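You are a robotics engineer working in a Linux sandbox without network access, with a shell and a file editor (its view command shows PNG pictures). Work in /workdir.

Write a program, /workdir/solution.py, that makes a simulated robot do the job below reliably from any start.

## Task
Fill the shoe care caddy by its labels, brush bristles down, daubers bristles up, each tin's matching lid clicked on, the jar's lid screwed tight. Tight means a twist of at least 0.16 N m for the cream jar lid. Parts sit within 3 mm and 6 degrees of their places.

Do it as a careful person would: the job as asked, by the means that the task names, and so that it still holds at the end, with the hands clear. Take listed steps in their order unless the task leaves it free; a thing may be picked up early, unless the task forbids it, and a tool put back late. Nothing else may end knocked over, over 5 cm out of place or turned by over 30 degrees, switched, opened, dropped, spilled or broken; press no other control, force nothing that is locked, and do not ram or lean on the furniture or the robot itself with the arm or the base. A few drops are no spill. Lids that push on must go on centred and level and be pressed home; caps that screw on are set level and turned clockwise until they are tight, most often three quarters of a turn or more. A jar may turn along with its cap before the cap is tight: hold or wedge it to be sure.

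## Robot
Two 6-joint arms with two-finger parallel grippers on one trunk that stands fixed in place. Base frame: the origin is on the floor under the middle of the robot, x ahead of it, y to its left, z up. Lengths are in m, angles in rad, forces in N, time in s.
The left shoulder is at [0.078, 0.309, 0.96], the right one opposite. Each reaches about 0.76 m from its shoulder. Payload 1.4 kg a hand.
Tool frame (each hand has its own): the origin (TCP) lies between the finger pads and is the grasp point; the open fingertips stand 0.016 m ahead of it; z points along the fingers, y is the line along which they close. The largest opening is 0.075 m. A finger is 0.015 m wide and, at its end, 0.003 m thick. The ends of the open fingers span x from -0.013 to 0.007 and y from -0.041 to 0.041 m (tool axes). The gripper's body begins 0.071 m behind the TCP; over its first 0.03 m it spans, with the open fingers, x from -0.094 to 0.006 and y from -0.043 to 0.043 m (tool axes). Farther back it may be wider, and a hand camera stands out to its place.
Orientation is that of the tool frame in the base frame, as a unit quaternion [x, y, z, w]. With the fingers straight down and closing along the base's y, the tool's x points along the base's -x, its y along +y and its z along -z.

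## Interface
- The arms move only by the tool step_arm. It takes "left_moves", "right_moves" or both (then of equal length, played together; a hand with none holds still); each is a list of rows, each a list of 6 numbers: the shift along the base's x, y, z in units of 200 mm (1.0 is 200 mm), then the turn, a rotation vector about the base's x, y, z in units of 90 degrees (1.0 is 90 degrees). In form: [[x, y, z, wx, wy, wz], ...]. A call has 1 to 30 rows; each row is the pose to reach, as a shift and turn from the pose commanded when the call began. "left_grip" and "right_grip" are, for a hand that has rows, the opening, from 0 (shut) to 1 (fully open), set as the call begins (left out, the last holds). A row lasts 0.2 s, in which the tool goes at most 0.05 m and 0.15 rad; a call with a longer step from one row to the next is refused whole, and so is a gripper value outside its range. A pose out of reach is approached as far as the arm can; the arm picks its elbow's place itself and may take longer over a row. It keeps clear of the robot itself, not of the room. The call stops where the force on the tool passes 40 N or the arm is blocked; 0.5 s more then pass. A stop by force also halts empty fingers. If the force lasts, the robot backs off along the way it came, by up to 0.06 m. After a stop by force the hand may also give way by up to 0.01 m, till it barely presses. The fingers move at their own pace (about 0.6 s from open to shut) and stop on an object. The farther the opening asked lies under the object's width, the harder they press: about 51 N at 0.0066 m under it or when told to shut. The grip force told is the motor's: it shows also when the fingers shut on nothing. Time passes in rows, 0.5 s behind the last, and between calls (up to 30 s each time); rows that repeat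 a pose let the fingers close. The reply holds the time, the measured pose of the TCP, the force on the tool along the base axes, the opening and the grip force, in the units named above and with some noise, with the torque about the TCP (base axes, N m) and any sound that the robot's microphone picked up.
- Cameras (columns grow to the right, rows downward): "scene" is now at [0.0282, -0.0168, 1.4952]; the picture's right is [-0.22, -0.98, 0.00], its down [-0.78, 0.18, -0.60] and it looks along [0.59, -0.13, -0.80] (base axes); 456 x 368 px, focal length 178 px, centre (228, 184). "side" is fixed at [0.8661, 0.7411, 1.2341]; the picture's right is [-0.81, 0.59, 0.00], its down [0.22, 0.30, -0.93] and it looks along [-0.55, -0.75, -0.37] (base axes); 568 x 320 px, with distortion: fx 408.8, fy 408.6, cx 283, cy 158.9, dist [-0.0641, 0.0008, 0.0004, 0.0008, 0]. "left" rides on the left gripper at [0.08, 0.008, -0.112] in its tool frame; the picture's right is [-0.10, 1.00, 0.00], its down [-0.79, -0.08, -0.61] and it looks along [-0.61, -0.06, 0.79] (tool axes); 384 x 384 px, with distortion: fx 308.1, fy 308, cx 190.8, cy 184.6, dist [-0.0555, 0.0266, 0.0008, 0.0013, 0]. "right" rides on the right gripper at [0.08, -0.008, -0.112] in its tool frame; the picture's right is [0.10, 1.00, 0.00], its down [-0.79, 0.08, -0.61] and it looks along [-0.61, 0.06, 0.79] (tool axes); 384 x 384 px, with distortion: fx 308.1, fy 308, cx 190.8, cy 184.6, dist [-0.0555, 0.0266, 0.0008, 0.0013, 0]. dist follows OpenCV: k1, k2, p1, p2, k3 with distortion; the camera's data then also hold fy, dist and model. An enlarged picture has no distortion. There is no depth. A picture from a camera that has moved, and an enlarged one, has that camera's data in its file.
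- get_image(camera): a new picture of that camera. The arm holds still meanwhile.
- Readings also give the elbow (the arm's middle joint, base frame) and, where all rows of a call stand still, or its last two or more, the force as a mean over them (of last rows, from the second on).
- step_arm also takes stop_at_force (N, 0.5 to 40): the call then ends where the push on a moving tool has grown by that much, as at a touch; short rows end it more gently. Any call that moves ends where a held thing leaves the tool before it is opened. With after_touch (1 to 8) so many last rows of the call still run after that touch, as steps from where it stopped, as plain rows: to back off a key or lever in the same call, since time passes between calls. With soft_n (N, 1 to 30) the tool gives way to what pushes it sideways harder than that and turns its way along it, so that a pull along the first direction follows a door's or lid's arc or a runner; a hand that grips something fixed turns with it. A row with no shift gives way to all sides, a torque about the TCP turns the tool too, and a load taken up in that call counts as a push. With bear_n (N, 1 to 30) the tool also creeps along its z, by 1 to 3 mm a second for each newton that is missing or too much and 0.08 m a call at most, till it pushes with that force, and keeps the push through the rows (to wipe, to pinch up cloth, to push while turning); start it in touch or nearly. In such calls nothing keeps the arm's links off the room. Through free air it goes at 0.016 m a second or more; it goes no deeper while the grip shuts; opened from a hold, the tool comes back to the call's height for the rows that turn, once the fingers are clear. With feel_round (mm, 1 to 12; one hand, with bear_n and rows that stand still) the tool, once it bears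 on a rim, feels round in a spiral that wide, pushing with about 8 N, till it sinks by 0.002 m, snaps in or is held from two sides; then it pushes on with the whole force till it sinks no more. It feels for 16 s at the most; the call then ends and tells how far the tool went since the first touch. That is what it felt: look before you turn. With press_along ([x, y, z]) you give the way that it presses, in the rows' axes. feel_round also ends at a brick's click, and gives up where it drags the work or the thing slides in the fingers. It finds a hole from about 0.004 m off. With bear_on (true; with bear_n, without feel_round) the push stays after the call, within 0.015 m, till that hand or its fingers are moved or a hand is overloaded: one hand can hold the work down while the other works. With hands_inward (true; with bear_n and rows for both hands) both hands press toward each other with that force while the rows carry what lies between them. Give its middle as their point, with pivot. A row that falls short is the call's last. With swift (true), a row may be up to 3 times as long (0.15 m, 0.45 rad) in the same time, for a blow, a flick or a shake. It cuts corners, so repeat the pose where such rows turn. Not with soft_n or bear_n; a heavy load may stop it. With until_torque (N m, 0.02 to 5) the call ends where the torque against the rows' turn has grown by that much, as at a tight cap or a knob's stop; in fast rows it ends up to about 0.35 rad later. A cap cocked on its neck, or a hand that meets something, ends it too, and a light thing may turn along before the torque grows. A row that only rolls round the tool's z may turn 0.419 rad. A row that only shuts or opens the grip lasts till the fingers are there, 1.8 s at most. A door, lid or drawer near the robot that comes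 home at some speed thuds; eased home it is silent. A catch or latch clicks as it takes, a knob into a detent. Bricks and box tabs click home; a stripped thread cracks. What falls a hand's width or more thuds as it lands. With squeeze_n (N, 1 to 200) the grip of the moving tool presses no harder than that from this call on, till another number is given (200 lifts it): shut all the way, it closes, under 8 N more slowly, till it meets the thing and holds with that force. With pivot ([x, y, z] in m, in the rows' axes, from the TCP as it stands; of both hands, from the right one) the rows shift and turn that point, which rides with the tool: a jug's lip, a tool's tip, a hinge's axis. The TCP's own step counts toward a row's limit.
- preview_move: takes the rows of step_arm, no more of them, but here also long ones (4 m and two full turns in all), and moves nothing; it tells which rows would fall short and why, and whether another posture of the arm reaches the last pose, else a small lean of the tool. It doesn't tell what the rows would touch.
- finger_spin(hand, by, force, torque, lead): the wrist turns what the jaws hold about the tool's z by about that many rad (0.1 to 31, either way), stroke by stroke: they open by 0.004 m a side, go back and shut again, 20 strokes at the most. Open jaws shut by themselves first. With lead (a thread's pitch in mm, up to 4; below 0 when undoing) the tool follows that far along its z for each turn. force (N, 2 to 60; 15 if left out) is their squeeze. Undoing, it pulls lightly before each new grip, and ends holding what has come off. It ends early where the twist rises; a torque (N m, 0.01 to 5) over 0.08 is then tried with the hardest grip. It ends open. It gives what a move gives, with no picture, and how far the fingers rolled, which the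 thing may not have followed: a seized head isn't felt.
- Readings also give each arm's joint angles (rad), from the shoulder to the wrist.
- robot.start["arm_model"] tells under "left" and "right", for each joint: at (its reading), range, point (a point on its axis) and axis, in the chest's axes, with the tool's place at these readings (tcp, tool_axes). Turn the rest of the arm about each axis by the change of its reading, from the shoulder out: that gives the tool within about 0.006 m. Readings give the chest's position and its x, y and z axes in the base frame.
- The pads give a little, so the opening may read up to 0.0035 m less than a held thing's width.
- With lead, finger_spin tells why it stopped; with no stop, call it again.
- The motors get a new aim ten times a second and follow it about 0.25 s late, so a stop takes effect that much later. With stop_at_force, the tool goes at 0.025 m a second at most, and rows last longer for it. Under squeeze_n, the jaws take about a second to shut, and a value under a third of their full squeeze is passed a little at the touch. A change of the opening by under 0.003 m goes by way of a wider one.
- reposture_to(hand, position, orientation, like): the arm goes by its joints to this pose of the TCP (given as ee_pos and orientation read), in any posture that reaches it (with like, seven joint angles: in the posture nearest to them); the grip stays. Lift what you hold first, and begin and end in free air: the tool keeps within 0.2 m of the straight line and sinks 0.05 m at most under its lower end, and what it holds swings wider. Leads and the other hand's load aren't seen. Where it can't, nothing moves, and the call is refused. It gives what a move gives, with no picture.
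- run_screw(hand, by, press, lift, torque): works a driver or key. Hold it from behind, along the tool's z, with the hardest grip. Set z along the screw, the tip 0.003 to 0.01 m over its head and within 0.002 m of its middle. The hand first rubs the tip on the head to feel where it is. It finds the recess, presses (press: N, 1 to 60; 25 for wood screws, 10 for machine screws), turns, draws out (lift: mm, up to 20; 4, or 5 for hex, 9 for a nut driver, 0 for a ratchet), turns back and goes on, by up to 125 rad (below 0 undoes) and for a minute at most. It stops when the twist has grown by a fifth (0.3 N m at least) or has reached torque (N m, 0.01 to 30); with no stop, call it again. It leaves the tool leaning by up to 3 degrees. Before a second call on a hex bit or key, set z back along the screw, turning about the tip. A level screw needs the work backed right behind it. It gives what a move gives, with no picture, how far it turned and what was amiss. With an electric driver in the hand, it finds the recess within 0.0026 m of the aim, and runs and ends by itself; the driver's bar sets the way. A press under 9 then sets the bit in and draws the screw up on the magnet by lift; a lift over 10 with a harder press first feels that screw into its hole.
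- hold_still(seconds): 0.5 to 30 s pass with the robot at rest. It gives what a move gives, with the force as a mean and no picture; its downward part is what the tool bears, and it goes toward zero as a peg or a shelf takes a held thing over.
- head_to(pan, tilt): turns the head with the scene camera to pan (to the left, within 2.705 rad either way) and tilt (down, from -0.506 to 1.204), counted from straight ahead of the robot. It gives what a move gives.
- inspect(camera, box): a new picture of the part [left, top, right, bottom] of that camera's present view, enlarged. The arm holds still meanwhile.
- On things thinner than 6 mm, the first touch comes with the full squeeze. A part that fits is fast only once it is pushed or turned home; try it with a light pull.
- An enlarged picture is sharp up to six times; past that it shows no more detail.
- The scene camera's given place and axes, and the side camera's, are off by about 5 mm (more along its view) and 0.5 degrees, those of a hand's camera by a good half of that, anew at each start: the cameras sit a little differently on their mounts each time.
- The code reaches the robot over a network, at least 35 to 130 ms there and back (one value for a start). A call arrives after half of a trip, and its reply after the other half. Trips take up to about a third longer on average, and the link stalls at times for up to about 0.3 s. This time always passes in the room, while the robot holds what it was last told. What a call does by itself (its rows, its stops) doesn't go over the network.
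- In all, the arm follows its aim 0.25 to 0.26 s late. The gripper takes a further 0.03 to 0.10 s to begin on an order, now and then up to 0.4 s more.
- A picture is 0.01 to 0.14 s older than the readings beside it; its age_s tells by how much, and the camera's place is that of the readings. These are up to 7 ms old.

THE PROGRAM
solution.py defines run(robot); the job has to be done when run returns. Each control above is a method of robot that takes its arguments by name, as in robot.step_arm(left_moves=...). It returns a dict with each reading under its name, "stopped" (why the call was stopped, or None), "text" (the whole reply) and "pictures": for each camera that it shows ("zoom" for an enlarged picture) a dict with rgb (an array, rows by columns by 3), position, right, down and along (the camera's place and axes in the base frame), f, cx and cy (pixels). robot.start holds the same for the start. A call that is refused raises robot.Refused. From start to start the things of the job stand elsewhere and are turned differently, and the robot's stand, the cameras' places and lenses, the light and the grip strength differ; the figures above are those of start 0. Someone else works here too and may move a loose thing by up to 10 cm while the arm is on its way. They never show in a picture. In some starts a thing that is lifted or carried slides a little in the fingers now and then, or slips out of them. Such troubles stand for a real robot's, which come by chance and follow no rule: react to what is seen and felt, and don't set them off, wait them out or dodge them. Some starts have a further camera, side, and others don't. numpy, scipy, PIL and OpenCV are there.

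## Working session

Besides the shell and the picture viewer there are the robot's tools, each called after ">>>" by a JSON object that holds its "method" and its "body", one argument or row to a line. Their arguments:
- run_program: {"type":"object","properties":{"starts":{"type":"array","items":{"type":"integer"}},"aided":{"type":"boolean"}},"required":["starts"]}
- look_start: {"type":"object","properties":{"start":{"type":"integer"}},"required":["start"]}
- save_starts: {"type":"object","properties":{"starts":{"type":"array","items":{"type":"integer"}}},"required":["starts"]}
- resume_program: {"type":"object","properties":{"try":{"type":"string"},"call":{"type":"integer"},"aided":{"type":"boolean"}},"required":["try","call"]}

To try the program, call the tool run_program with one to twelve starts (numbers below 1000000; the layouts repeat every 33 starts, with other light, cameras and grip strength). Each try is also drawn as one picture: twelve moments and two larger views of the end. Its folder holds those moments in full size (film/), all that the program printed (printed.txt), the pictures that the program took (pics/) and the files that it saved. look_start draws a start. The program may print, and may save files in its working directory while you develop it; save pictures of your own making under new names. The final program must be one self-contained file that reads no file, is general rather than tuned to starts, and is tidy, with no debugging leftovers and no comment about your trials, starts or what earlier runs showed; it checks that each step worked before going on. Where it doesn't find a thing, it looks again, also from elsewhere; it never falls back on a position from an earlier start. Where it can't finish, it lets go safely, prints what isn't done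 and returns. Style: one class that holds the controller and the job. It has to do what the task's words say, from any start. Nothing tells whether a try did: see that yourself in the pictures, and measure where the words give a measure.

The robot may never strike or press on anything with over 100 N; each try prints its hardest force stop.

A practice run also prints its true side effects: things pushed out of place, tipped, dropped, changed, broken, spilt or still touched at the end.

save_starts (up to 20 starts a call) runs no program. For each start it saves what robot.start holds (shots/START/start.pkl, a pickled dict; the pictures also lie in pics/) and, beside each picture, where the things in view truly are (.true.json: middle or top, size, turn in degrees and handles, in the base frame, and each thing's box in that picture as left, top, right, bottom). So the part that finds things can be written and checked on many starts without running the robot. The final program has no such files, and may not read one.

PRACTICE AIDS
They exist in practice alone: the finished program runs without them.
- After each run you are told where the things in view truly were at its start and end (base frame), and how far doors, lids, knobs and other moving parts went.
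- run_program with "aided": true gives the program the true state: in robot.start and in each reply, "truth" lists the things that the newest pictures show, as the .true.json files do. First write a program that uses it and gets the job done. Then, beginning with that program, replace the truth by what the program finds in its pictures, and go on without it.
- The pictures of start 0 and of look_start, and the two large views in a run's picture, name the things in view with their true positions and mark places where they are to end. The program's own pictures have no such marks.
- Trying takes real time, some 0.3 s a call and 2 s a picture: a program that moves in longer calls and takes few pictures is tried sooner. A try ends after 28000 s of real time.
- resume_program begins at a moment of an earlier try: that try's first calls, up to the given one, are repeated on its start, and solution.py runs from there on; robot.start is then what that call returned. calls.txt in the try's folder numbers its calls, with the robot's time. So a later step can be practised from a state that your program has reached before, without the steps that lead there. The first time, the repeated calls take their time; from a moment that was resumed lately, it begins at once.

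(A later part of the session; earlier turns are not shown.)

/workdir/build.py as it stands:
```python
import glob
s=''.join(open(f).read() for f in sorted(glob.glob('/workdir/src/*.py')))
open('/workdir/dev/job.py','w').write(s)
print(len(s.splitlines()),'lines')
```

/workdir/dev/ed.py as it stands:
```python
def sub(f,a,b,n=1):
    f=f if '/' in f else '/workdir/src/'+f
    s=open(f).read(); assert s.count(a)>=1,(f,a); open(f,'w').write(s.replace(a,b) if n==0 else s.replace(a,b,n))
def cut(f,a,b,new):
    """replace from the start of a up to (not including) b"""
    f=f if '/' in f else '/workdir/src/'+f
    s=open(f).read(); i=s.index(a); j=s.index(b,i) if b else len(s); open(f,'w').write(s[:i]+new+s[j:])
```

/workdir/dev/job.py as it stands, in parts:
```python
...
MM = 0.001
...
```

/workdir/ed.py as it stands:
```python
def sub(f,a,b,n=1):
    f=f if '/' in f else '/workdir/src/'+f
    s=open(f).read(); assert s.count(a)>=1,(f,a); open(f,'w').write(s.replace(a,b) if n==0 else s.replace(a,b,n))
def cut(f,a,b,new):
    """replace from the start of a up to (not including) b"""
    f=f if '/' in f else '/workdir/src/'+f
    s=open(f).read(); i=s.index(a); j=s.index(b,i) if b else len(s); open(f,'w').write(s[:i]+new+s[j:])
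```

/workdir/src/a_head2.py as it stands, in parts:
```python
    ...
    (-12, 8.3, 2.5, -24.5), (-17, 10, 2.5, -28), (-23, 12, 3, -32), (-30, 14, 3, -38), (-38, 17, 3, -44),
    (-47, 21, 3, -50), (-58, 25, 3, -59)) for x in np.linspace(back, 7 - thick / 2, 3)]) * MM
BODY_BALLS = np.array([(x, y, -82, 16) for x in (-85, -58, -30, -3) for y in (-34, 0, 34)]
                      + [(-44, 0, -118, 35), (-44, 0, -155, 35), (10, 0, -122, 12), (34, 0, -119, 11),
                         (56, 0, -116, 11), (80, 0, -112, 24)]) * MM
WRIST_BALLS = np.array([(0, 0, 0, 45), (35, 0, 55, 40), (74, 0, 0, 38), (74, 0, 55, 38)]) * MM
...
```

View /workdir/v.png

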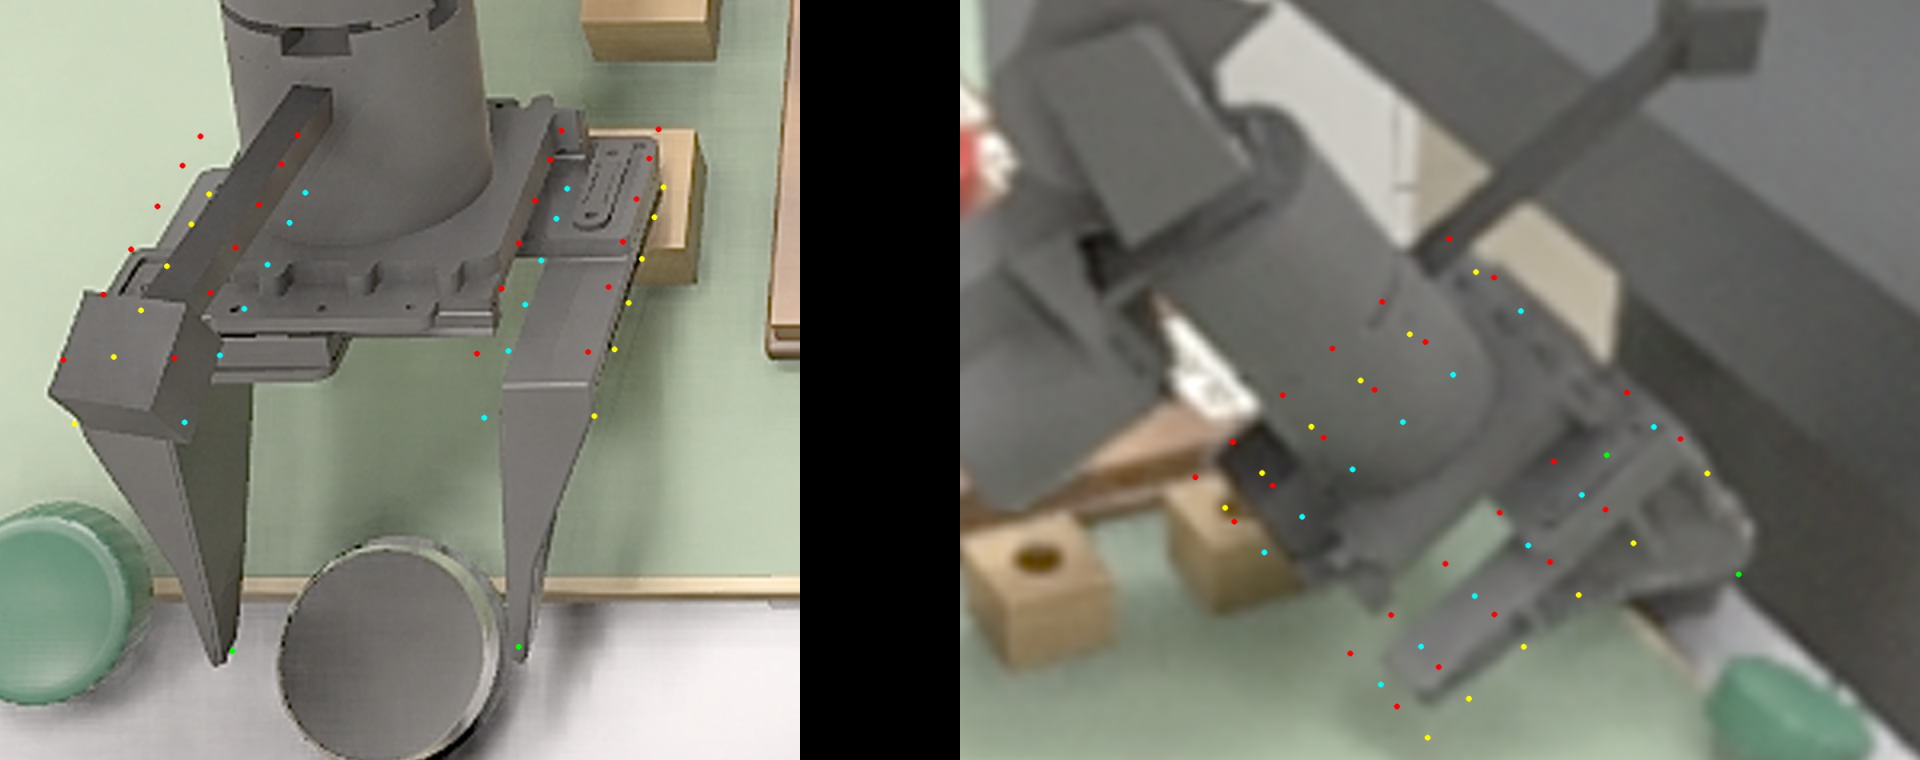

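```bash
cd /workdir && cat dev/t29.py; echo ------; cat dev/t7.py; echo ------; cat dev/t8.py; echo -----; cat dev/t5.py; echo -----; cat dev/debug.py; cat wrap.py; cat rs.sh; cat lg.sh
```

```text
from dbg import *
J=blank(); vars(J).update(pickle.load(open('/workdir/runs/041_start61/state312.pkl','rb'))); arm=J.arms[0]
q=np.array([19.33,42.6,109.8,64.93,77.16,19.])*DEG; tool=pose([.002,-.0006,-.0006])@J.tool_at(arm,q)
ims=[]
for f,sc,box in (('360_zoom',4,(700,250,1700,1200)),('361_side',10,(2600,1350,3800,2300))):
    m=json.load(open(f'/workdir/runs/042_start61/pics/{f}.json')); m['rgb']=np.array(Image.open(f'/workdir/runs/042_start61/pics/{f}.png').convert('RGB'))
    m.setdefault('f',m.get('fx')); v=J.view_of(m,J.scene.camera if 'zoom' in f else pose(-caddy_xy(61))@campose(m))
    v.image=255*(v.image/255)**.55
    im=draw(v,[],sc)
    for sgn in (-1,1):
        for y,col in ((34,(0,255,255)),(59,(255,255,0))):
            for z in (-54,-71):
                P=np.array([(x,sgn*y,z) for x in (7,-20,-40,-60,-80,-95)])*MM; dots(im,J.project(v,apply(tool,P)),sc,col if z==-54 else (255,0,0),3)
        dots(im,J.project(v,apply(tool,np.array([(0,sgn*34,15.)])*MM)),sc,(0,255,0),3)
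    ims.append(im[box[1]:box[3],box[0]:box[2]])
sheet(ims,2,sc=.8)
------
from dbg import *
import multiprocessing as mp
S=[int(a) for a in sys.argv[1:]] or range(33)
def one(s):
    J=job(s); J.base=pose(-caddy_xy(s)); seed_truth(J,s); t0=time.time(); line=''
    for a in J.arms: a.q=J.parked(a)
    todo=list(J.parts)
    for rnd in range(2):
      for p in list(todo):
        if p.on is not None and not p.on.done: continue
        L=[]
        for k in range(4):
            m=J.plan(p); L.append(descr(J,p,m))
            if m is None: break
            p.pose=J.seat_of(p) if m.home else resting(p.shape,m.goal) if p.kind!='dauber' else m.goal
            if m.home: p.done=True; todo.remove(p); break
        if len(L)>(2 if p.kind=='cap' else 1) or m is None or m.cost>2: line+=f" {p.name}:"+'>'.join(L)+';'
    return ' '.join(map(str,(s,'%.0fs'%(time.time()-t0),line,'LEFT' if todo else '',[p.name for p in todo] or '')))
with mp.Pool(2) as P:
    for l in P.imap(one,S): print(l,flush=True)
------
from dbg import *
s=int(sys.argv[1]); J=job(s); J.base=pose(-caddy_xy(s)); seed_truth(J,s)
for a in J.arms: a.q=J.parked(a)
p=[p for p in J.parts if p.name==sys.argv[2]][0]; home='home' in sys.argv
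def worst(arm,q,op):
    _,el,wr,_,tool=J.links_at(arm,q); f=FINGER_BALLS[:,:3]+op/2*Y; out=[]
    for n,T,P,B in (('fin',tool,f,FINGER_BALLS),('fin',tool,f*(1,-1,1),FINGER_BALLS),('body',tool,BODY_BALLS[:,:3],BODY_BALLS),('wrist',wr,WRIST_BALLS[:,:3],WRIST_BALLS),('fore',el,FOREARM_BALLS[:,:3],FOREARM_BALLS)):
        c=apply(T,P)
        D=[('trunk',box_distance(apply(inv(J.base),c),TRUNK))]+[('G%d'%i,box_distance(c,[b])) for i,b in enumerate(GROUND)]+[('K%d'%i,box_distance(c,[b])) for i,b in enumerate(KEEP_OUT)]+[(o.name,shape_distance(o.shape,o.pose,c)) for o in J.parts if o is not p and o is not p.on]
        for m,d in D:
            k=(d-B[:,3]).argmin(); out.append(((d-B[:,3])[k]/MM,f'{n}({B[k,0]/MM:.0f},{B[k,2]/MM:.0f})-{m}'))
    return min(out)
poses=(J.seat_of(p) if home else p.pose)@symmetries(p.shape); R=[]
for arm in J.arms:
  for P in poses:
    for g,G in enumerate(p.grasps.tools):
        t=P@G
        if t[2,2]>.1 or abs(t[2,1])>.45: continue
        Q=[J.motors_for(arm,x) for x in (t,J.backed(t,p.shape,P),raised(t,.015))]
        if min(joint_room(q) for q in Q)<=0: continue
        op=min(p.grasps.widths[g]+(.006 if home else .016),FULL_OPENING)
        r=J.clearance(arm,np.array(Q),op,(p,p.on)).min()
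        R.append((r,arm,g,t,Q,op))
R.sort(key=lambda x:-x[0]); seen=set()
for r,arm,g,t,Q,op in R:
    key=(arm.name,round(np.degrees(np.arcsin(-t[2,0]))/5),round(np.degrees(np.arctan2(t[0,1],t[1,1]))/30))
    if key in seen: continue
    seen.add(key); print(arm.name[0],'g',g,'w%.0f pitch %.0f yaw %.0f'%(p.grasps.widths[g]/MM,np.degrees(np.arcsin(-t[2,0])),-np.degrees(np.arctan2(t[0,1],t[1,1]))),*['%.1f %s'%worst(arm,q,op) for q in Q])
    if len(seen)>=int(([a[1:] for a in sys.argv if a[0]=='-']+[4])[0]): break
-----
from dbg import *
import os
os.chdir('/workdir/dev')
S=[int(a) for a in sys.argv[1:]] or sorted(int(f.split('/')[-1][:-4]) for f in glob.glob('over/*.pkl'))
def one(s):
    v=pickle.load(open(f'over/{s}.pkl','rb')); v.image=v.image.astype(np.float32); J=job(s); T=things(s); t0=time.time(); found=[]; sg=J.sightings
    def rec(*a): r=sg(*a); found.extend(r); return r
    J.sightings=rec; J.find_parts(v,J.parts); line=''; errs=[]; low=[]; false=[]
    for p in J.parts:
        t=T[NAMES[p.name]]; c=np.array(t['centre'])-caddy_xy(s)
        F=[f for f in found if f.part is p]
        bad=[f.merit for f in F if norm(middle(p.shape,f.pose)-c)>.02]
        if p.pose is None: line+=f' MISSING {p.name}({max([f.merit for f in F]+[0]):.2f})'; continue
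        m=[f.merit for f in F if f.pose is p.pose]; m=m[0] if m else -1
        e=(middle(p.shape,p.pose)-c)*1000; dt=slope(p.pose)/DEG-t['tilt']; errs.append([*e,dt])
        low.append((round(m,2),s,p.name)); false.append((round(max(bad+[0]),2),round(m,2),s,p.name))
        if norm(e)>4 or abs(dt)>7: line+=f' {p.name} e={e.round()} dt={dt:.0f} m={m:.2f};'
    if line or len(S)<5: print(s,'%.1fs'%(time.time()-t0),np.median(np.abs(errs),0),line,flush=True)
    return low,false,overlay(J,v,1.3) if len(S)<5 else None
import multiprocessing as mp
with mp.Pool(2) as P: R=P.map(one,S)
f=lambda L:[' '.join(map(str,x)) for x in L]
print('lowest',f(sorted(sum([r[0] for r in R],[]))[:10])); print('false',f(sorted(sum([r[1] for r in R],[]))[::-1][:10]))
if len(S)<5: sheet([r[2] for r in R],1)
-----
"""Development wrapper: logs to files, keeps pictures with overlays, checkpoints for resume_program."""
from dbg import *
import os, traceback
def f6(g): return '[%s | %s]'%(' '.join('%.1f'%(v/MM) for v in g[:3]),' '.join('%.1f'%(v/DEG) for v in g[3:]))
def where(T): return '(%s t%.1f)'%(' '.join('%.1f'%(v/MM) for v in T[:3,3]),slope(T)/DEG)
class Debug(CaddyJob):
    def __init__(self,robot):
        super().__init__(robot); self.n=0; self.nv=0; self.fresh(robot)
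    def fresh(self,robot):
        self.robot=robot; self.t0=time.time(); self.start_no=int(os.getcwd().split('start')[-1].split('_')[0]) if 'start' in os.getcwd() else getattr(self,'start_no',0)
        os.makedirs('views',exist_ok=True)
    def log(self,*a):
        with open('log.txt','a') as f: print('%4d %6.1f'%(self.n,self.reply.get('clock',0) or 0),*a,file=f)
    def save(self,name=None):
        d={k:v for k,v in vars(self).items() if k!='robot'}; d['reply']={k:v for k,v in self.reply.items() if k!='pictures'}
        pickle.dump(d,open('state%d.pkl'%self.n,'wb')); self.log('CHECKPOINT',self.n,name or '')
    @classmethod
    def load(cls,robot,run,n):
        J=cls.__new__(cls); vars(J).update(pickle.load(open(glob.glob(f'/workdir/runs/{run}/state{n}.pkl')[0],'rb'))); J.fresh(robot)
        new=all_parts(); J.searches=getattr(J,'searches',0)
        for p in J.parts:
            if not hasattr(p,'placed'): p.placed=p.done
        for a in J.arms:
            if not hasattr(a,'sag'): a.sag=SAG.copy()
            if not hasattr(a,'kick'): a.kick=np.tile(KICK_THRESHOLD,(2,1)); a.lead=np.tile(FRICTION_LEAD,(2,1))
        for p,q in zip(J.parts,new):
            for k,v in vars(q).items():
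                if k in ('shape','grasps','seat','depth') or not hasattr(p,k): setattr(p,k,v)
        return J
    def call(self,control,**kw):
        last=self.reply
        r=super().call(control,**kw); self.n+=1
        if 'clock' not in r: r['clock']=last.get('clock')
        odd=[k for k in r if not k.startswith(('left_','right_','chest','head')) and k not in ('clock','stopped','text','pictures','truth','taken') and 'joints allow' not in k and 'of its own' not in k and 'so far' not in k]
        if getattr(self,'verbose',0): self.log('TEXT',control,[k+':'+str(r[k])[:150] for k in r if 'joints allow' in k or 'of its own' in k],[a.q/DEG for a in self.arms][self.verbose-1])
        if r.get('stopped') or odd: self.log('  CALL',control,{k:v for k,v in kw.items() if 'moves' not in k},'STOP',r.get('stopped'),{k:r[k] for k in odd})
        if r.get('truth'): self.truth={**getattr(self,'truth',{}),**{t['name']:t for t in (r['truth']['things'] if isinstance(r['truth'],dict) else r['truth'])}}
        return r
    def true_middle(self,p):
        t=getattr(self,'truth',{}).get(NAMES[p.name])
        return None if t is None else (np.array(t['centre'])-caddy_xy(self.start_no),t['tilt'],t['yaw'])
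    def truth_gap(self,p):
        t=self.true_middle(p)
        return '' if t is None or p.pose is None else 'true %s t%s y%s est-true %s'%((t[0]/MM).round(),t[1],t[2],((middle(p.shape,p.pose)-t[0])/MM).round(1))
    def keep(self,view,tag=''):
        self.nv+=1; v=Record(**{**vars(view),'image':view.image.round().astype(np.uint8)})
        pickle.dump(dict(view=v,tag=tag,n=self.n,poses={p.name:p.pose for p in self.parts},truth=getattr(self,'truth',None),held=[a.held and a.held.name for a in self.arms]),open('views/%03d.pkl'%self.nv,'wb'))
        return self.nv
    def calibrate(self,arm,view):
        before=self.tool_at(arm); fit=super().calibrate(arm,view)
        self.log(' cal',arm.name,'v%d'%self.keep(view),'sup %.2f n %d'%(fit.support,fit.count),'jump',f6(gap(before,self.tool_at(arm))),'sd',f6(np.sqrt(np.diag(fit.covariance))))
        return fit
    def settle(self,arm,goal,*a,**k):
        n=self.n; ok=super().settle(arm,goal,*a,**k)
        hold=a[1] if len(a)>1 else pose(NIP)
        if self.n>n or k.get('tries')==0: self.log(' settle %.1f'%ok,'in',self.n-n,'miss',f6(gap(goal,self.tool_at(arm)@hold)))
        return ok
    def follow(self,arm,goal,*a,**k):
        ok=super().follow(arm,goal,*a,**k)
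        self.log(' follow',arm.name,ok,'dq',((arm.q-goal)/DEG).round(1)); return ok
    def located(self,view,part,T,sigma,others=()):
        fit=super().located(view,part,T,sigma,others)
        if view.hand: self.log(' located',part.name,'merit %.2f sup %.2f n %d'%(fit.merit,fit.support,fit.count),f6(gap(T,fit.pose)),where(fit.pose))
        return fit
    def look_at_hold(self,arm,*a,**k):
        h=arm.hold; fit=super().look_at_hold(arm,*a,**k)
        self.log(' hold',arm.held.name,'sup %.2f n %d'%(fit.support,fit.count),'change',f6(gap(h,arm.hold)),where(arm.held.pose),self.truth_gap(arm.held)); return fit
    def grip(self,arm,opening,*a,**k):
        super().grip(arm,opening,*a,**k); self.log(' grip %.1f -> %.1f'%(opening/MM,arm.opening/MM),self.reply[arm.name+'_grip_force'])
    def plan(self,part):
        t=time.time(); m=super().plan(part); self.log('PLAN',part.name,descr(self,part,m),'%.1fs'%(time.time()-t)); return m
    def lower(self,arm,goal,*a,**k):
        h=super().lower(arm,goal,*a,**k); self.log(' lower stopped %.1f above'%(h/MM),where(self.tool_at(arm)@arm.hold),'F',arm.force,arm.moment); return h
    def photos(self,arm,p,tag):
        c=middle(p.shape,p.pose); stand=(self.base@arm.stand)[:3,3]; head=np.arctan2(c[1]-stand[1],c[0]-stand[0])
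        for roll,pitch,d in ((0,-37,.14),(0,0,.12),(80,10,.12),(-80,10,.12),(0,25,.12),(-70,-15,.13)):
            R=spin(Z,head+roll*DEG)@spin(Y,pitch*DEG)@FINGERS_DOWN
            cam=R@arm.mount; sight=unit(cam[:3,2]-.22*cam[:3,1])
            for dd in (d+.06,d+.09,d+.12):
                tool=pose(c-sight*dd-cam[:3,3])@R; q=self.motors_for(arm,tool)
                if joint_room(q)>.03 and self.clearance(arm,q[None],FULL_OPENING)[0]>.012: break
            else: continue
            if not self.travel(arm,q,FULL_OPENING): continue
            self.call('hold_still',seconds=1.0)
            v=self.look(arm); z=self.hand_view(arm,apply(pose(c),np.array([[a,b,e] for a in(-1,1) for b in(-1,1) for e in(-1,1)])*max(p.shape.half.max(),p.shape.height/2)*.9))
            z.camera=v.camera; self.log('photo',tag,self.keep(z,'photo '+tag))
    def kick(self,arm,step):
        q=arm.q; ok=super().kick(arm,step)
        with open('kicks.txt','a') as f: print(self.n,arm.name[0],' '.join('J%d %.2f/%.2f'%(j+1,step[j]/DEG,(arm.q-q)[j]/DEG) for j in range(6) if step[j] or abs(arm.q-q)[j]>.08*DEG),'sag',arm.sag[1:4]/DEG,file=f)
        return ok
    def enter(self,arm,mouth):
        ok=super().enter(arm,mouth); self.log(' enter',ok,f6(gap(mouth,self.tool_at(arm)@arm.hold)),'F',arm.force); return ok
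    def overview(self):
        v=super().overview(); self.lastover=self.keep(v,'overview'); return v
    def find_parts(self,view,wanted):
        t=time.time(); old={p.name:p.pose for p in wanted}; found=[]; sg=self.sightings
        def rec(*a): r=sg(*a); found.extend(r); return r
        self.sightings=rec; super().find_parts(view,wanted); del self.sightings
        for p in wanted:
            m=[f.merit for f in found if f.pose is p.pose]; tm=self.true_middle(p)
            e=None if p.pose is None or tm is None else (middle(p.shape,p.pose)-tm[0])/MM
            bad=p.pose is None or (e is not None and (norm(e)>3.5 or abs(slope(p.pose)/DEG-tm[1])>6))
            self.log(' FOUND!' if bad else ' found','v%d'%self.nv,p.name,'none (%.2f)'%max([f.merit for f in found if f.part is p]+[0]) if p.pose is None else 'm %.2f %s'%(m[0],where(p.pose)),self.truth_gap(p))
    def perform(self,move):
        p=move.part; self.save('MOVE %s %s'%(p.name,descr(self,p,move))); f=p.failures; n=self.n
        super().perform(move)
        self.log('RESULT',p.name,descr(self,p,move),'DONE' if p.done else 'FAILED' if p.failures>f else 'lost' if p.pose is None else 'moved','calls',self.n-n,'' if p.pose is None else where(p.pose),self.truth_gap(p))
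    def pick(self,move):
        ok=super().pick(move); self.log(' pick',ok); return ok
    def holding(self,arm):
        p=arm.held; ok=super().holding(arm)
        if p and not ok: self.log(' DROPPED',p.name,where(self.tool_at(arm)))
        return ok
    def press(self,arm,seat,force,turns=(0,)):
        ok=super().press(arm,seat,force,turns)
        self.log(' press ask %.0f a%.0f'%(force,turns[-1]/DEG),'F',arm.force,'Mz',arm.moment[2],f6(gap(seat@spin(Z,-turns[-1]),self.tool_at(arm)@arm.hold))); return ok
    def screw_on(self,arm,seat):
        def rel():
            self.call('inspect',camera='scene',box=[0,0,456,368]); T=getattr(self,'truth',None)
            return T and T['shoe cream jar']['yaw']-T['cream jar lid']['yaw']
        a=rel(); ok=super().screw_on(arm,seat); b=rel()
        self.log('SCREW',ok,'drag',arm.drag,'rel',a is not None and (b-a-200)%360+200); return ok
    def free_hands(self):
        self.log('CRASH recover',getattr(self,'trace','')); super().free_hands()
    def stow_all(self):
        try: super().stow_all()
        except Exception: self.trace=traceback.format_exc(); raise
    def go(self):
        try: self.work()
        except Exception: self.log('CRASH',traceback.format_exc()); print('CRASH')
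        self.log('END real %.0f s'%(time.time()-self.t0),'cpu %.0f'%time.process_time(),'undone',[p.name for p in self.parts if not p.done])
import sys; sys.path.insert(0,'/workdir/dev')
from debug import *
def run(robot):
    Debug(robot).go()
#!/bin/bash
for n in "$@"; do for d in $(ls -d runs/${n}*); do echo "== $d"; grep -E -e 'RESULT.*(FAILED|lost)' -e 'FOUND!' -e DROPPED -e CRASH -e Error -e SCREW -e 'END real' -e 'STOP [^N]' -e 'heard' -e 'out of reach' $d/log.txt | grep -v "'snap'" | cut -c1-190; done; done
#!/bin/bash
# lg.sh RUN from to
awk -v a=${2:-0} -v b=${3:-99999} '$1>=a && $1<=b' runs/$1*/log.txt | grep -v -e 'STOP None {.hardest' -e follow -e CHECKP ${4:+-e "$4"} | sed -E 's/ sd \[.*//; s/^ *([0-9]+) +[0-9.]+ +/\1 /' | cut -c1-165
```

```bash
cd /workdir && cat > /tmp/e.py <<'EOF'
from ed import *
sub('src/a_head2.py',"""(-47, 21, 3, -50), (-58, 25, 3, -59)) for x in np.linspace(back, 7 - thick / 2, 3)]) * MM""",
"""(-47, 21, 3, -50), (-58, 25, 3, -59)) for x in np.linspace(back, 7 - thick / 2, 3)]
    + [(-72, 12.5, -70, 15.5), (-83, 20, -68, 8.5), (-83, 5, -68, 8.5), (-69, 19, -61, 8)]) * MM""")
sub('src/a_head2.py',"(80, 0, -112, 24)","(80, 0, -112, 21)")
EOF
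python /tmp/e.py && python build.py && cd dev && time python t7.py
```

```text
1857 lines
0 16s   
1 18s  brush:rH2.7@45l10;  
2 24s   
3 14s  brown lid:rr2.5@-45(-100,-310,t0)>rH0.1@0;  
4 17s   
5 13s   
6 17s   
7 26s   
8 21s  suede block:rr2.0@-35(-127,-180,t0)>rH0.4@5;  
9 20s   
10 17s  brown lid:rr2.2@-45(-127,-240,t10)>rH0.1@0;  
11 19s   
12 16s   
13 25s  suede block:lr7.3@130(-115,72,t90)>rr2.9@-35(-100,-310,t0)>rH1.0@40;  
14 35s  suede block:lH3.7@45; brush:rr4.0@15L10(-127,60,t0)>lH1.3@-10l10; cream jar:lr3.2@85(-127,-60,t12)>rH0.2@10;  
15 17s   
16 17s   
17 17s   
18 25s  suede block:rr5.6@130L12(-100,-293,t90)>rH2.3@45;  
19 17s  suede block:rr4.1@55L12(20,-220,t0)>rH0.4@0;  
20 18s   
21 18s  suede block:rr7.4@130L24(-100,-293,t90)>rr2.6@55(-127,120,t0)>rH0.6@-15; brown lid:rr2.2@-50(-127,-240,t10)>rH0.1@0;  
22 17s   
23 19s   
24 13s  brown lid:rr2.1@-45(-127,-240,t10)>rH0.1@0;  
25 21s   
26 20s   
27 10s  brown lid:rr2.1@-45(-127,-240,t10)>rH0.1@5;  
28 12s  black tin:lr2.5@-50(-127,240,t12)>lH0.1@0; brown lid:rr2.4@-45(-127,-240,t10)>rH0.1@0; jar lid:lr4.5@-55(-127,240,t10)>rH2.1@15;  
29 27s  cream jar:lH2.1@55;  
30 21s  suede block:rr5.1@-55L24(-127,-180,t12)>rH0.4@0; brown lid:rr2.3@-50(-127,-240,t10)>rH0.1@0;  
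31 20s   
32 23s   
real	5m17.493s
user	10m19.872s
sys	0m4.092s
```

```bash
cd /workdir/dev && cat t21.py; cat dbg.py | head -80; python t21.py 'cream jar:54' 'brown tin:61' 'black tin:36'
```

```text
# t21.py part:s ... crops of the overview round the true part with the estimate drawn; prints the candidates
from dbg import *
import os, multiprocessing as mp
os.chdir('/workdir/dev')
def one(a):
    name,s=a.split(':'); s=int(s)
    v=pickle.load(open(f'over/{s}.pkl','rb')); v.image=v.image.astype(np.float32); J=job(s); T=things(s)
    p=[p for p in J.parts if p.name==name][0]; seed_truth(J,s); true=p.pose; p.pose=None
    F=sorted(J.sightings(v,J.paint_maps(v),p,J.solids(),2),key=lambda f:-f.merit)
    tf=J.judged(v,p,true,[1.5,1.5,1,1,1,2],J.solids()); t=T[NAMES[name]]
    print(a,'true',(middle(p.shape,true)/MM).round(),t['tilt'],'merit at truth %.2f sup %.2f n %d'%(tf.merit,tf.support,tf.count),[('%.2f'%f.merit,(middle(p.shape,f.pose)/MM).round().tolist(),round(slope(f.pose)/DEG)) for f in F[:3]],flush=True)
    c=J.project(v,middle(p.shape,true)).astype(int); out=[]
    for P in (None,true,F[0].pose):
        pts=np.zeros((0,3))
        if P is not None: E=outline(p.shape,P,v.camera[:3,3]); pts=E.points[J.visible(v,E.points,[(p.shape,P)])]
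        w=Record(**{**vars(v),'image':np.pad(v.image*v.gain*.9,((60,60),(60,60),(0,0)))[c[1]+15:c[1]+105,c[0]+15:c[0]+105],'centre':v.centre-c+45})
        out.append(draw(w,pts,3))
    return np.vstack(out)
with mp.Pool(2) as P: sheet(P.map(one,sys.argv[1:]),6)
import sys; sys.path.insert(0,'/workdir/dev')
from job import *
import pickle, glob, json, time
from PIL import Image
np.set_printoptions(precision=2,suppress=True,linewidth=170)
def blank():
    J=CaddyJob.__new__(CaddyJob); J.random=np.random.default_rng(0); return J
def campose(p): return frame(p['position'],p['right'],p['down'],p['along'])
def dots(im,uv,sc,col=(0,255,255),r=1.0):
    for u in (uv+.5)*sc-.5:
        if abs(u).max()<5000: cv2.circle(im,(int(u[0]*16),int(u[1]*16)),int(16*r),col,-1,cv2.LINE_AA,4)
def draw(v,P,sc=2,col=(0,255,255)):
    im=cv2.resize(np.clip(v.image,0,255).astype(np.uint8),None,fx=sc,fy=sc,interpolation=cv2.INTER_CUBIC)
    if len(P): dots(im,CaddyJob.project(v,P),sc,col)
    return im
def sheet(ims,cols,out='/workdir/v.png',sc=1):
    h=max(i.shape[0] for i in ims); w=max(i.shape[1] for i in ims); M=np.zeros((h*((len(ims)+cols-1)//cols),w*min(cols,len(ims)),3),np.uint8)
    for k,i in enumerate(ims): M[k//cols*h:k//cols*h+i.shape[0],k%cols*w:k%cols*w+i.shape[1]]=i
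    if sc!=1: M=cv2.resize(M,None,fx=sc,fy=sc,interpolation=cv2.INTER_AREA)
    Image.fromarray(M).save(out)
def mount0(g):
    al=np.array([-.609,-.0597*g,.791]); ri=np.array([-.0975*g,.9952,0]); return frame([.0802,.008*g,-.1116],ri,np.cross(al,ri),al)
def things(s):
    T={}
    for f in glob.glob(f'/workdir/shots/{s%33}/pics/*.true.json'):
        for t in json.load(open(f))['things']: T[t['name']]=t
    return T
NAMES={'black tin':'black wax tin','brown tin':'brown wax tin','red tin':'red wax tin','black lid':'black wax lid','brown lid':'brown wax lid','red lid':'red wax lid','cream jar':'shoe cream jar','jar lid':'cream jar lid','brush':'horsehair brush','suede block':'suede block','black dauber':'black dauber','white dauber':'white dauber'}
CAD={0:(535,-200),10:(385,-50),16:(485,-100),19:(385,-50),28:(385,-50)}
def caddy_xy(s):
    s%=33
    return np.array([*CAD[s],761])/1000 if s in CAD else np.array([*things(s)['shoe care caddy']['centre'][:2],.761])
def job(s=0):
    return CaddyJob(Record(start=pickle.load(open(f'/workdir/shots/{s%33}/start.pkl','rb'))))
def overlay(J,v,sc=1.5,parts=None):
    P=[np.zeros((0,3))]
    for p in parts or J.parts:
        if p.pose is not None:
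            E=outline(p.shape,p.pose,v.camera[:3,3]); P.append(E.points[J.visible(v,E.points,[(p.shape,p.pose)])])
    return draw(v,np.vstack(P),sc)
def seed_truth(J,s,T=None,parts=None):
    T=T or things(s)
    for p in parts or J.parts:
        t=T[NAMES[p.name]]; c=np.array(t['centre'])-caddy_xy(s); sh=p.shape
        if t['tilt']>60:
            R=spin(X,-np.pi/2) if p.kind=='jar' else spin(Z,(t['yaw']+90)*DEG)@spin(Y,np.pi/2)@spin(Z,np.pi/2)
            p.pose=pose(c)@R@pose(-sh.height/2*Z); continue
        P=pose(c,t['yaw']*DEG*Z)@pose(-sh.height/2*Z)
        if t['tilt']>3:
            over=np.maximum(BOARD[0:4:2]-c[:2],c[:2]-BOARD[1:4:2]); k=over.argmax(); way=np.sign(c[k])*(X,Y)[k]
            if over.min()>-.008: way=unit(np.sign(c)*[1,1,0])
            P=pose(c,np.cross(Z,way)*t['tilt']*DEG)@pose(-c)@P
        p.pose=P
def descr(J,p,m):
    if m is None: return 'NONE'
    g=m.grasp; pitch=np.degrees(np.arctan2(-g[2,0],-g[2,2]))
    return f"{m.arm.name[0]}{'H' if m.home else 'r'}{m.cost:.1f}@{pitch:.0f}"+(f"L{norm(gap(np.eye(4),m.lean)[3:])/DEG:.0f}" if norm(gap(np.eye(4),m.lean)[3:])>.01 else '')+(f"l{slope(m.goal)/DEG:.0f}" if m.home and slope(m.goal)>.01 else '')+('' if m.home else f"({m.goal[0,3]*1000:.0f},{m.goal[1,3]*1000:.0f},t{slope(m.goal)/DEG:.0f})")
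brown tin:61 true [-62. 436.   3.] 0 merit at truth 1.17 sup 0.58 n 187 [('0.76', [-38.0, 37.0, 24.0], 0), ('0.45', [-52.0, -33.0, 34.0], 0), ('0.44', [-52.0, -33.0, 34.0], 0)]
cream jar:54 true [ 65. 345.  26.] 0 merit at truth 1.13 sup 0.56 n 212 [('0.74', [65.0, 345.0, 26.0], 180), ('0.74', [65.0, 345.0, 26.0], 180), ('0.67', [37.0, 342.0, 23.0], 90)]
black tin:36 true [-69. 249.  14.] 0 merit at truth 1.36 sup 0.58 n 186 [('0.85', [-60.0, 252.0, 13.0], 0), ('0.83', [-59.0, 254.0, 13.0], 0), ('0.68', [-80.0, 246.0, 27.0], 96)]
```

View /workdir/v.png

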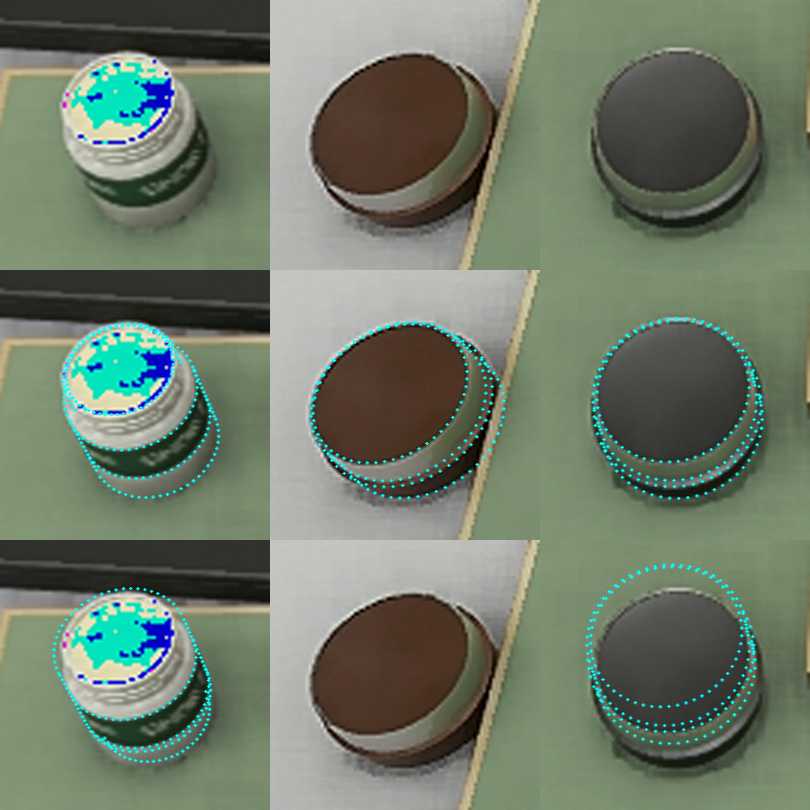

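```bash
cd /workdir/dev && sed -i "s/'image':view.image.round().astype(np.uint8)/'image':np.clip(view.image,0,255).round().astype(np.uint8)/" debug.py && cat t27.py && python t27.py 'brown tin:61' 'black tin:36'
```

```text
from dbg import *
name,s=sys.argv[1].split(':'); s=int(s)
v=pickle.load(open(f'over/{s}.pkl','rb')); v.image=v.image.astype(np.float32); J=job(s)
p=[p for p in J.parts if p.name==name][0]; seed_truth(J,s); true=p.pose; p.pose=None
maps=J.paint_maps(v); others=J.solids(); pl=J.likely_places(v,maps,p.shape,others)
print('true',(true[:3,3]/MM).round(),'nearest place',(norm(pl[:,:2]-true[:2,3]).min()/MM).round(1),len(pl))
for T in J.guesses(v,maps,p.shape,resting_turns(p.shape)[0],pl,2):
    f=J.judged(v,p,T,(4,4,1.5,3,3,8),others); g=J.located(v,p,f.pose,3,others)
    print((T[:3,3]/MM).round(),'->',(f.pose[:3,3]/MM).round(),'%.2f'%f.merit,round(slope(f.pose)/DEG),'->',(g.pose[:3,3]/MM).round(),'%.2f'%g.merit)
true [-62. 436. -10.] nearest place 2.0 4292
[ 32. -98.  42.] -> [ 29. -96.  42.] 0.50 2 -> [ 30. -95.  42.] 0.48
[32. 76. 27.] -> [33. 77. 27.] 0.54 3 -> [34. 78. 27.] 0.53
[ 32. -20.  27.] -> [ 30. -23.  27.] 0.57 3 -> [ 31. -23.  27.] 0.53
[ 32. -68.  42.] -> [ 30. -71.  42.] 0.54 2 -> [ 30. -70.  42.] 0.53
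[-58. -32.  21.] -> [-54. -32.  21.] 0.66 3 -> [-53. -33.  21.] 0.65
```

```bash
cd /workdir/dev && python t27.py 'black tin:36'; cat t23.py; cat addover.py; ls over | tr '\n' ' '
```

```text
true [-69. 249.   1.] nearest place 1.4 1506
[-58. 256.   0.] -> [-55. 254.  -0.] 0.79 11 -> [-60. 252.  -0.] 0.85
[170. 148. -11.] -> [174. 148. -10.] 0.55 3 -> [177. 146. -11.] 0.54
[170. 112. -11.] -> [178. 110. -10.] 0.52 2 -> [179. 110. -11.] 0.49
[170.  76. -11.] -> [179.  74. -10.] 0.54 1 -> [180.  74. -11.] 0.53
[170.  34. -11.] -> [171.  32. -11.] 0.47 0 -> [171.  31. -11.] 0.46
# t23.py part:s ... crop, and the likeness map of each of its paints; prints the colours seen per paint
from dbg import *
import os
os.chdir('/workdir/dev'); rows=[]
for a in sys.argv[1:]:
    name,s=a.split(':'); s=int(s)
    v=pickle.load(open(f'over/{s}.pkl','rb')); v.image=v.image.astype(np.float32); J=job(s); seed_truth(J,s); p=[p for p in J.parts if p.name==name][0]
    f=J.judged(v,p,p.pose,[1.5,1.5,1,1,1,2],J.solids(p)); T=f.pose; maps=J.paint_maps(v); c=J.project(v,middle(p.shape,T)).astype(int); h=int(60*max(1,p.shape.half.max()/.04))
    crop=lambda im: cv2.resize(np.pad(im,((h,h),(h,h),(0,0)))[c[1]:c[1]+2*h,c[0]:c[0]+2*h].clip(0,255).astype(np.uint8),(260,260))
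    pts=apply(T,p.shape.skin.points); N=p.shape.skin.normals@T[:3,:3].T; ok=((N*unit(v.camera[:3,3]-pts)).sum(1)>.15)&J.visible(v,pts,J.solids())
    col=J.sample(v.image,J.project(v,pts))*v.gain; ims=[crop(v.image*v.gain*.9)]; line=''
    for k in np.unique(p.shape.skin.paints):
        if k==0: continue
        ims.append(crop(maps[k][...,None]*np.full(3,255.)))
        for top in (0,1):
            m=ok&(p.shape.skin.paints==k)&((N[:,2]>.6)==top)
            if m.sum()>2: line+=f" {PAINTS[k]}{'^' if top else '|'}{np.median(col[m],0).round().astype(int).tolist()}={J.likeness(col[m],k,1-top).mean():.2f}"
    print(a,'m %.2f'%f.merit,line); rows.append(np.vstack(ims))
sheet(rows,6)
from dbg import *
import os
for d in sum([glob.glob(f'/workdir/runs/{a}_start*') for a in sys.argv[1:]],[]):
    s=int(d.split('start')[-1]); f=d+'/views/001.pkl'
    if os.path.exists(f):
        D=pickle.load(open(f,'rb'))
        if D['tag']=='overview': pickle.dump(D['view'],open(f'/workdir/dev/over/{s}.pkl','wb')); print(s,end=' ')
0.pkl 13.pkl 18.pkl 19.pkl 2.pkl 21.pkl 22.pkl 3.pkl 33.pkl 34.pkl 36.pkl 37.pkl 39.pkl 4.pkl 40.pkl 41.pkl 42.pkl 44.pkl 46.pkl 47.pkl 5.pkl 51.pkl 52.pkl 54.pkl 61.pkl 7.pkl 8.pkl 
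```

```bash
cd /workdir/dev && python t23.py 'black tin:36' 'brown tin:61' 'red tin:13' 'red tin:46' 'black tin:5' 'brown tin:2'
```

```text
black tin:36 m 1.37  metal|[90, 101, 76]=0.94 metal^[104, 118, 95]=0.41 black|[42, 48, 35]=0.46 black^[83, 84, 72]=0.05 black wax^[75, 75, 71]=0.99
brown tin:61 m 1.18  metal|[109, 105, 82]=0.66 metal^[121, 122, 107]=0.57 brown|[61, 48, 35]=0.40 brown^[94, 76, 57]=0.30 brown wax^[87, 58, 43]=0.98
red tin:13 m 1.00  metal|[103, 77, 48]=0.14 metal^[123, 97, 81]=0.07 red|[95, 54, 41]=0.37 red^[115, 77, 60]=0.04 red wax^[124, 52, 49]=0.90
red tin:46 m 1.01  metal|[96, 77, 48]=0.15 metal^[122, 99, 81]=0.14 red|[94, 66, 40]=0.26 red^[106, 78, 59]=0.01 red wax^[123, 53, 50]=0.91
black tin:5 m 1.38  metal|[93, 102, 80]=0.94 metal^[106, 116, 95]=0.53 black|[39, 44, 35]=0.51 black^[89, 93, 85]=0.18 black wax^[75, 75, 72]=0.99
brown tin:2 m 1.38  metal|[98, 103, 78]=0.87 metal^[107, 110, 90]=0.43 brown|[52, 46, 30]=0.79 brown^[95, 78, 56]=0.25 brown wax^[90, 63, 48]=0.98
```

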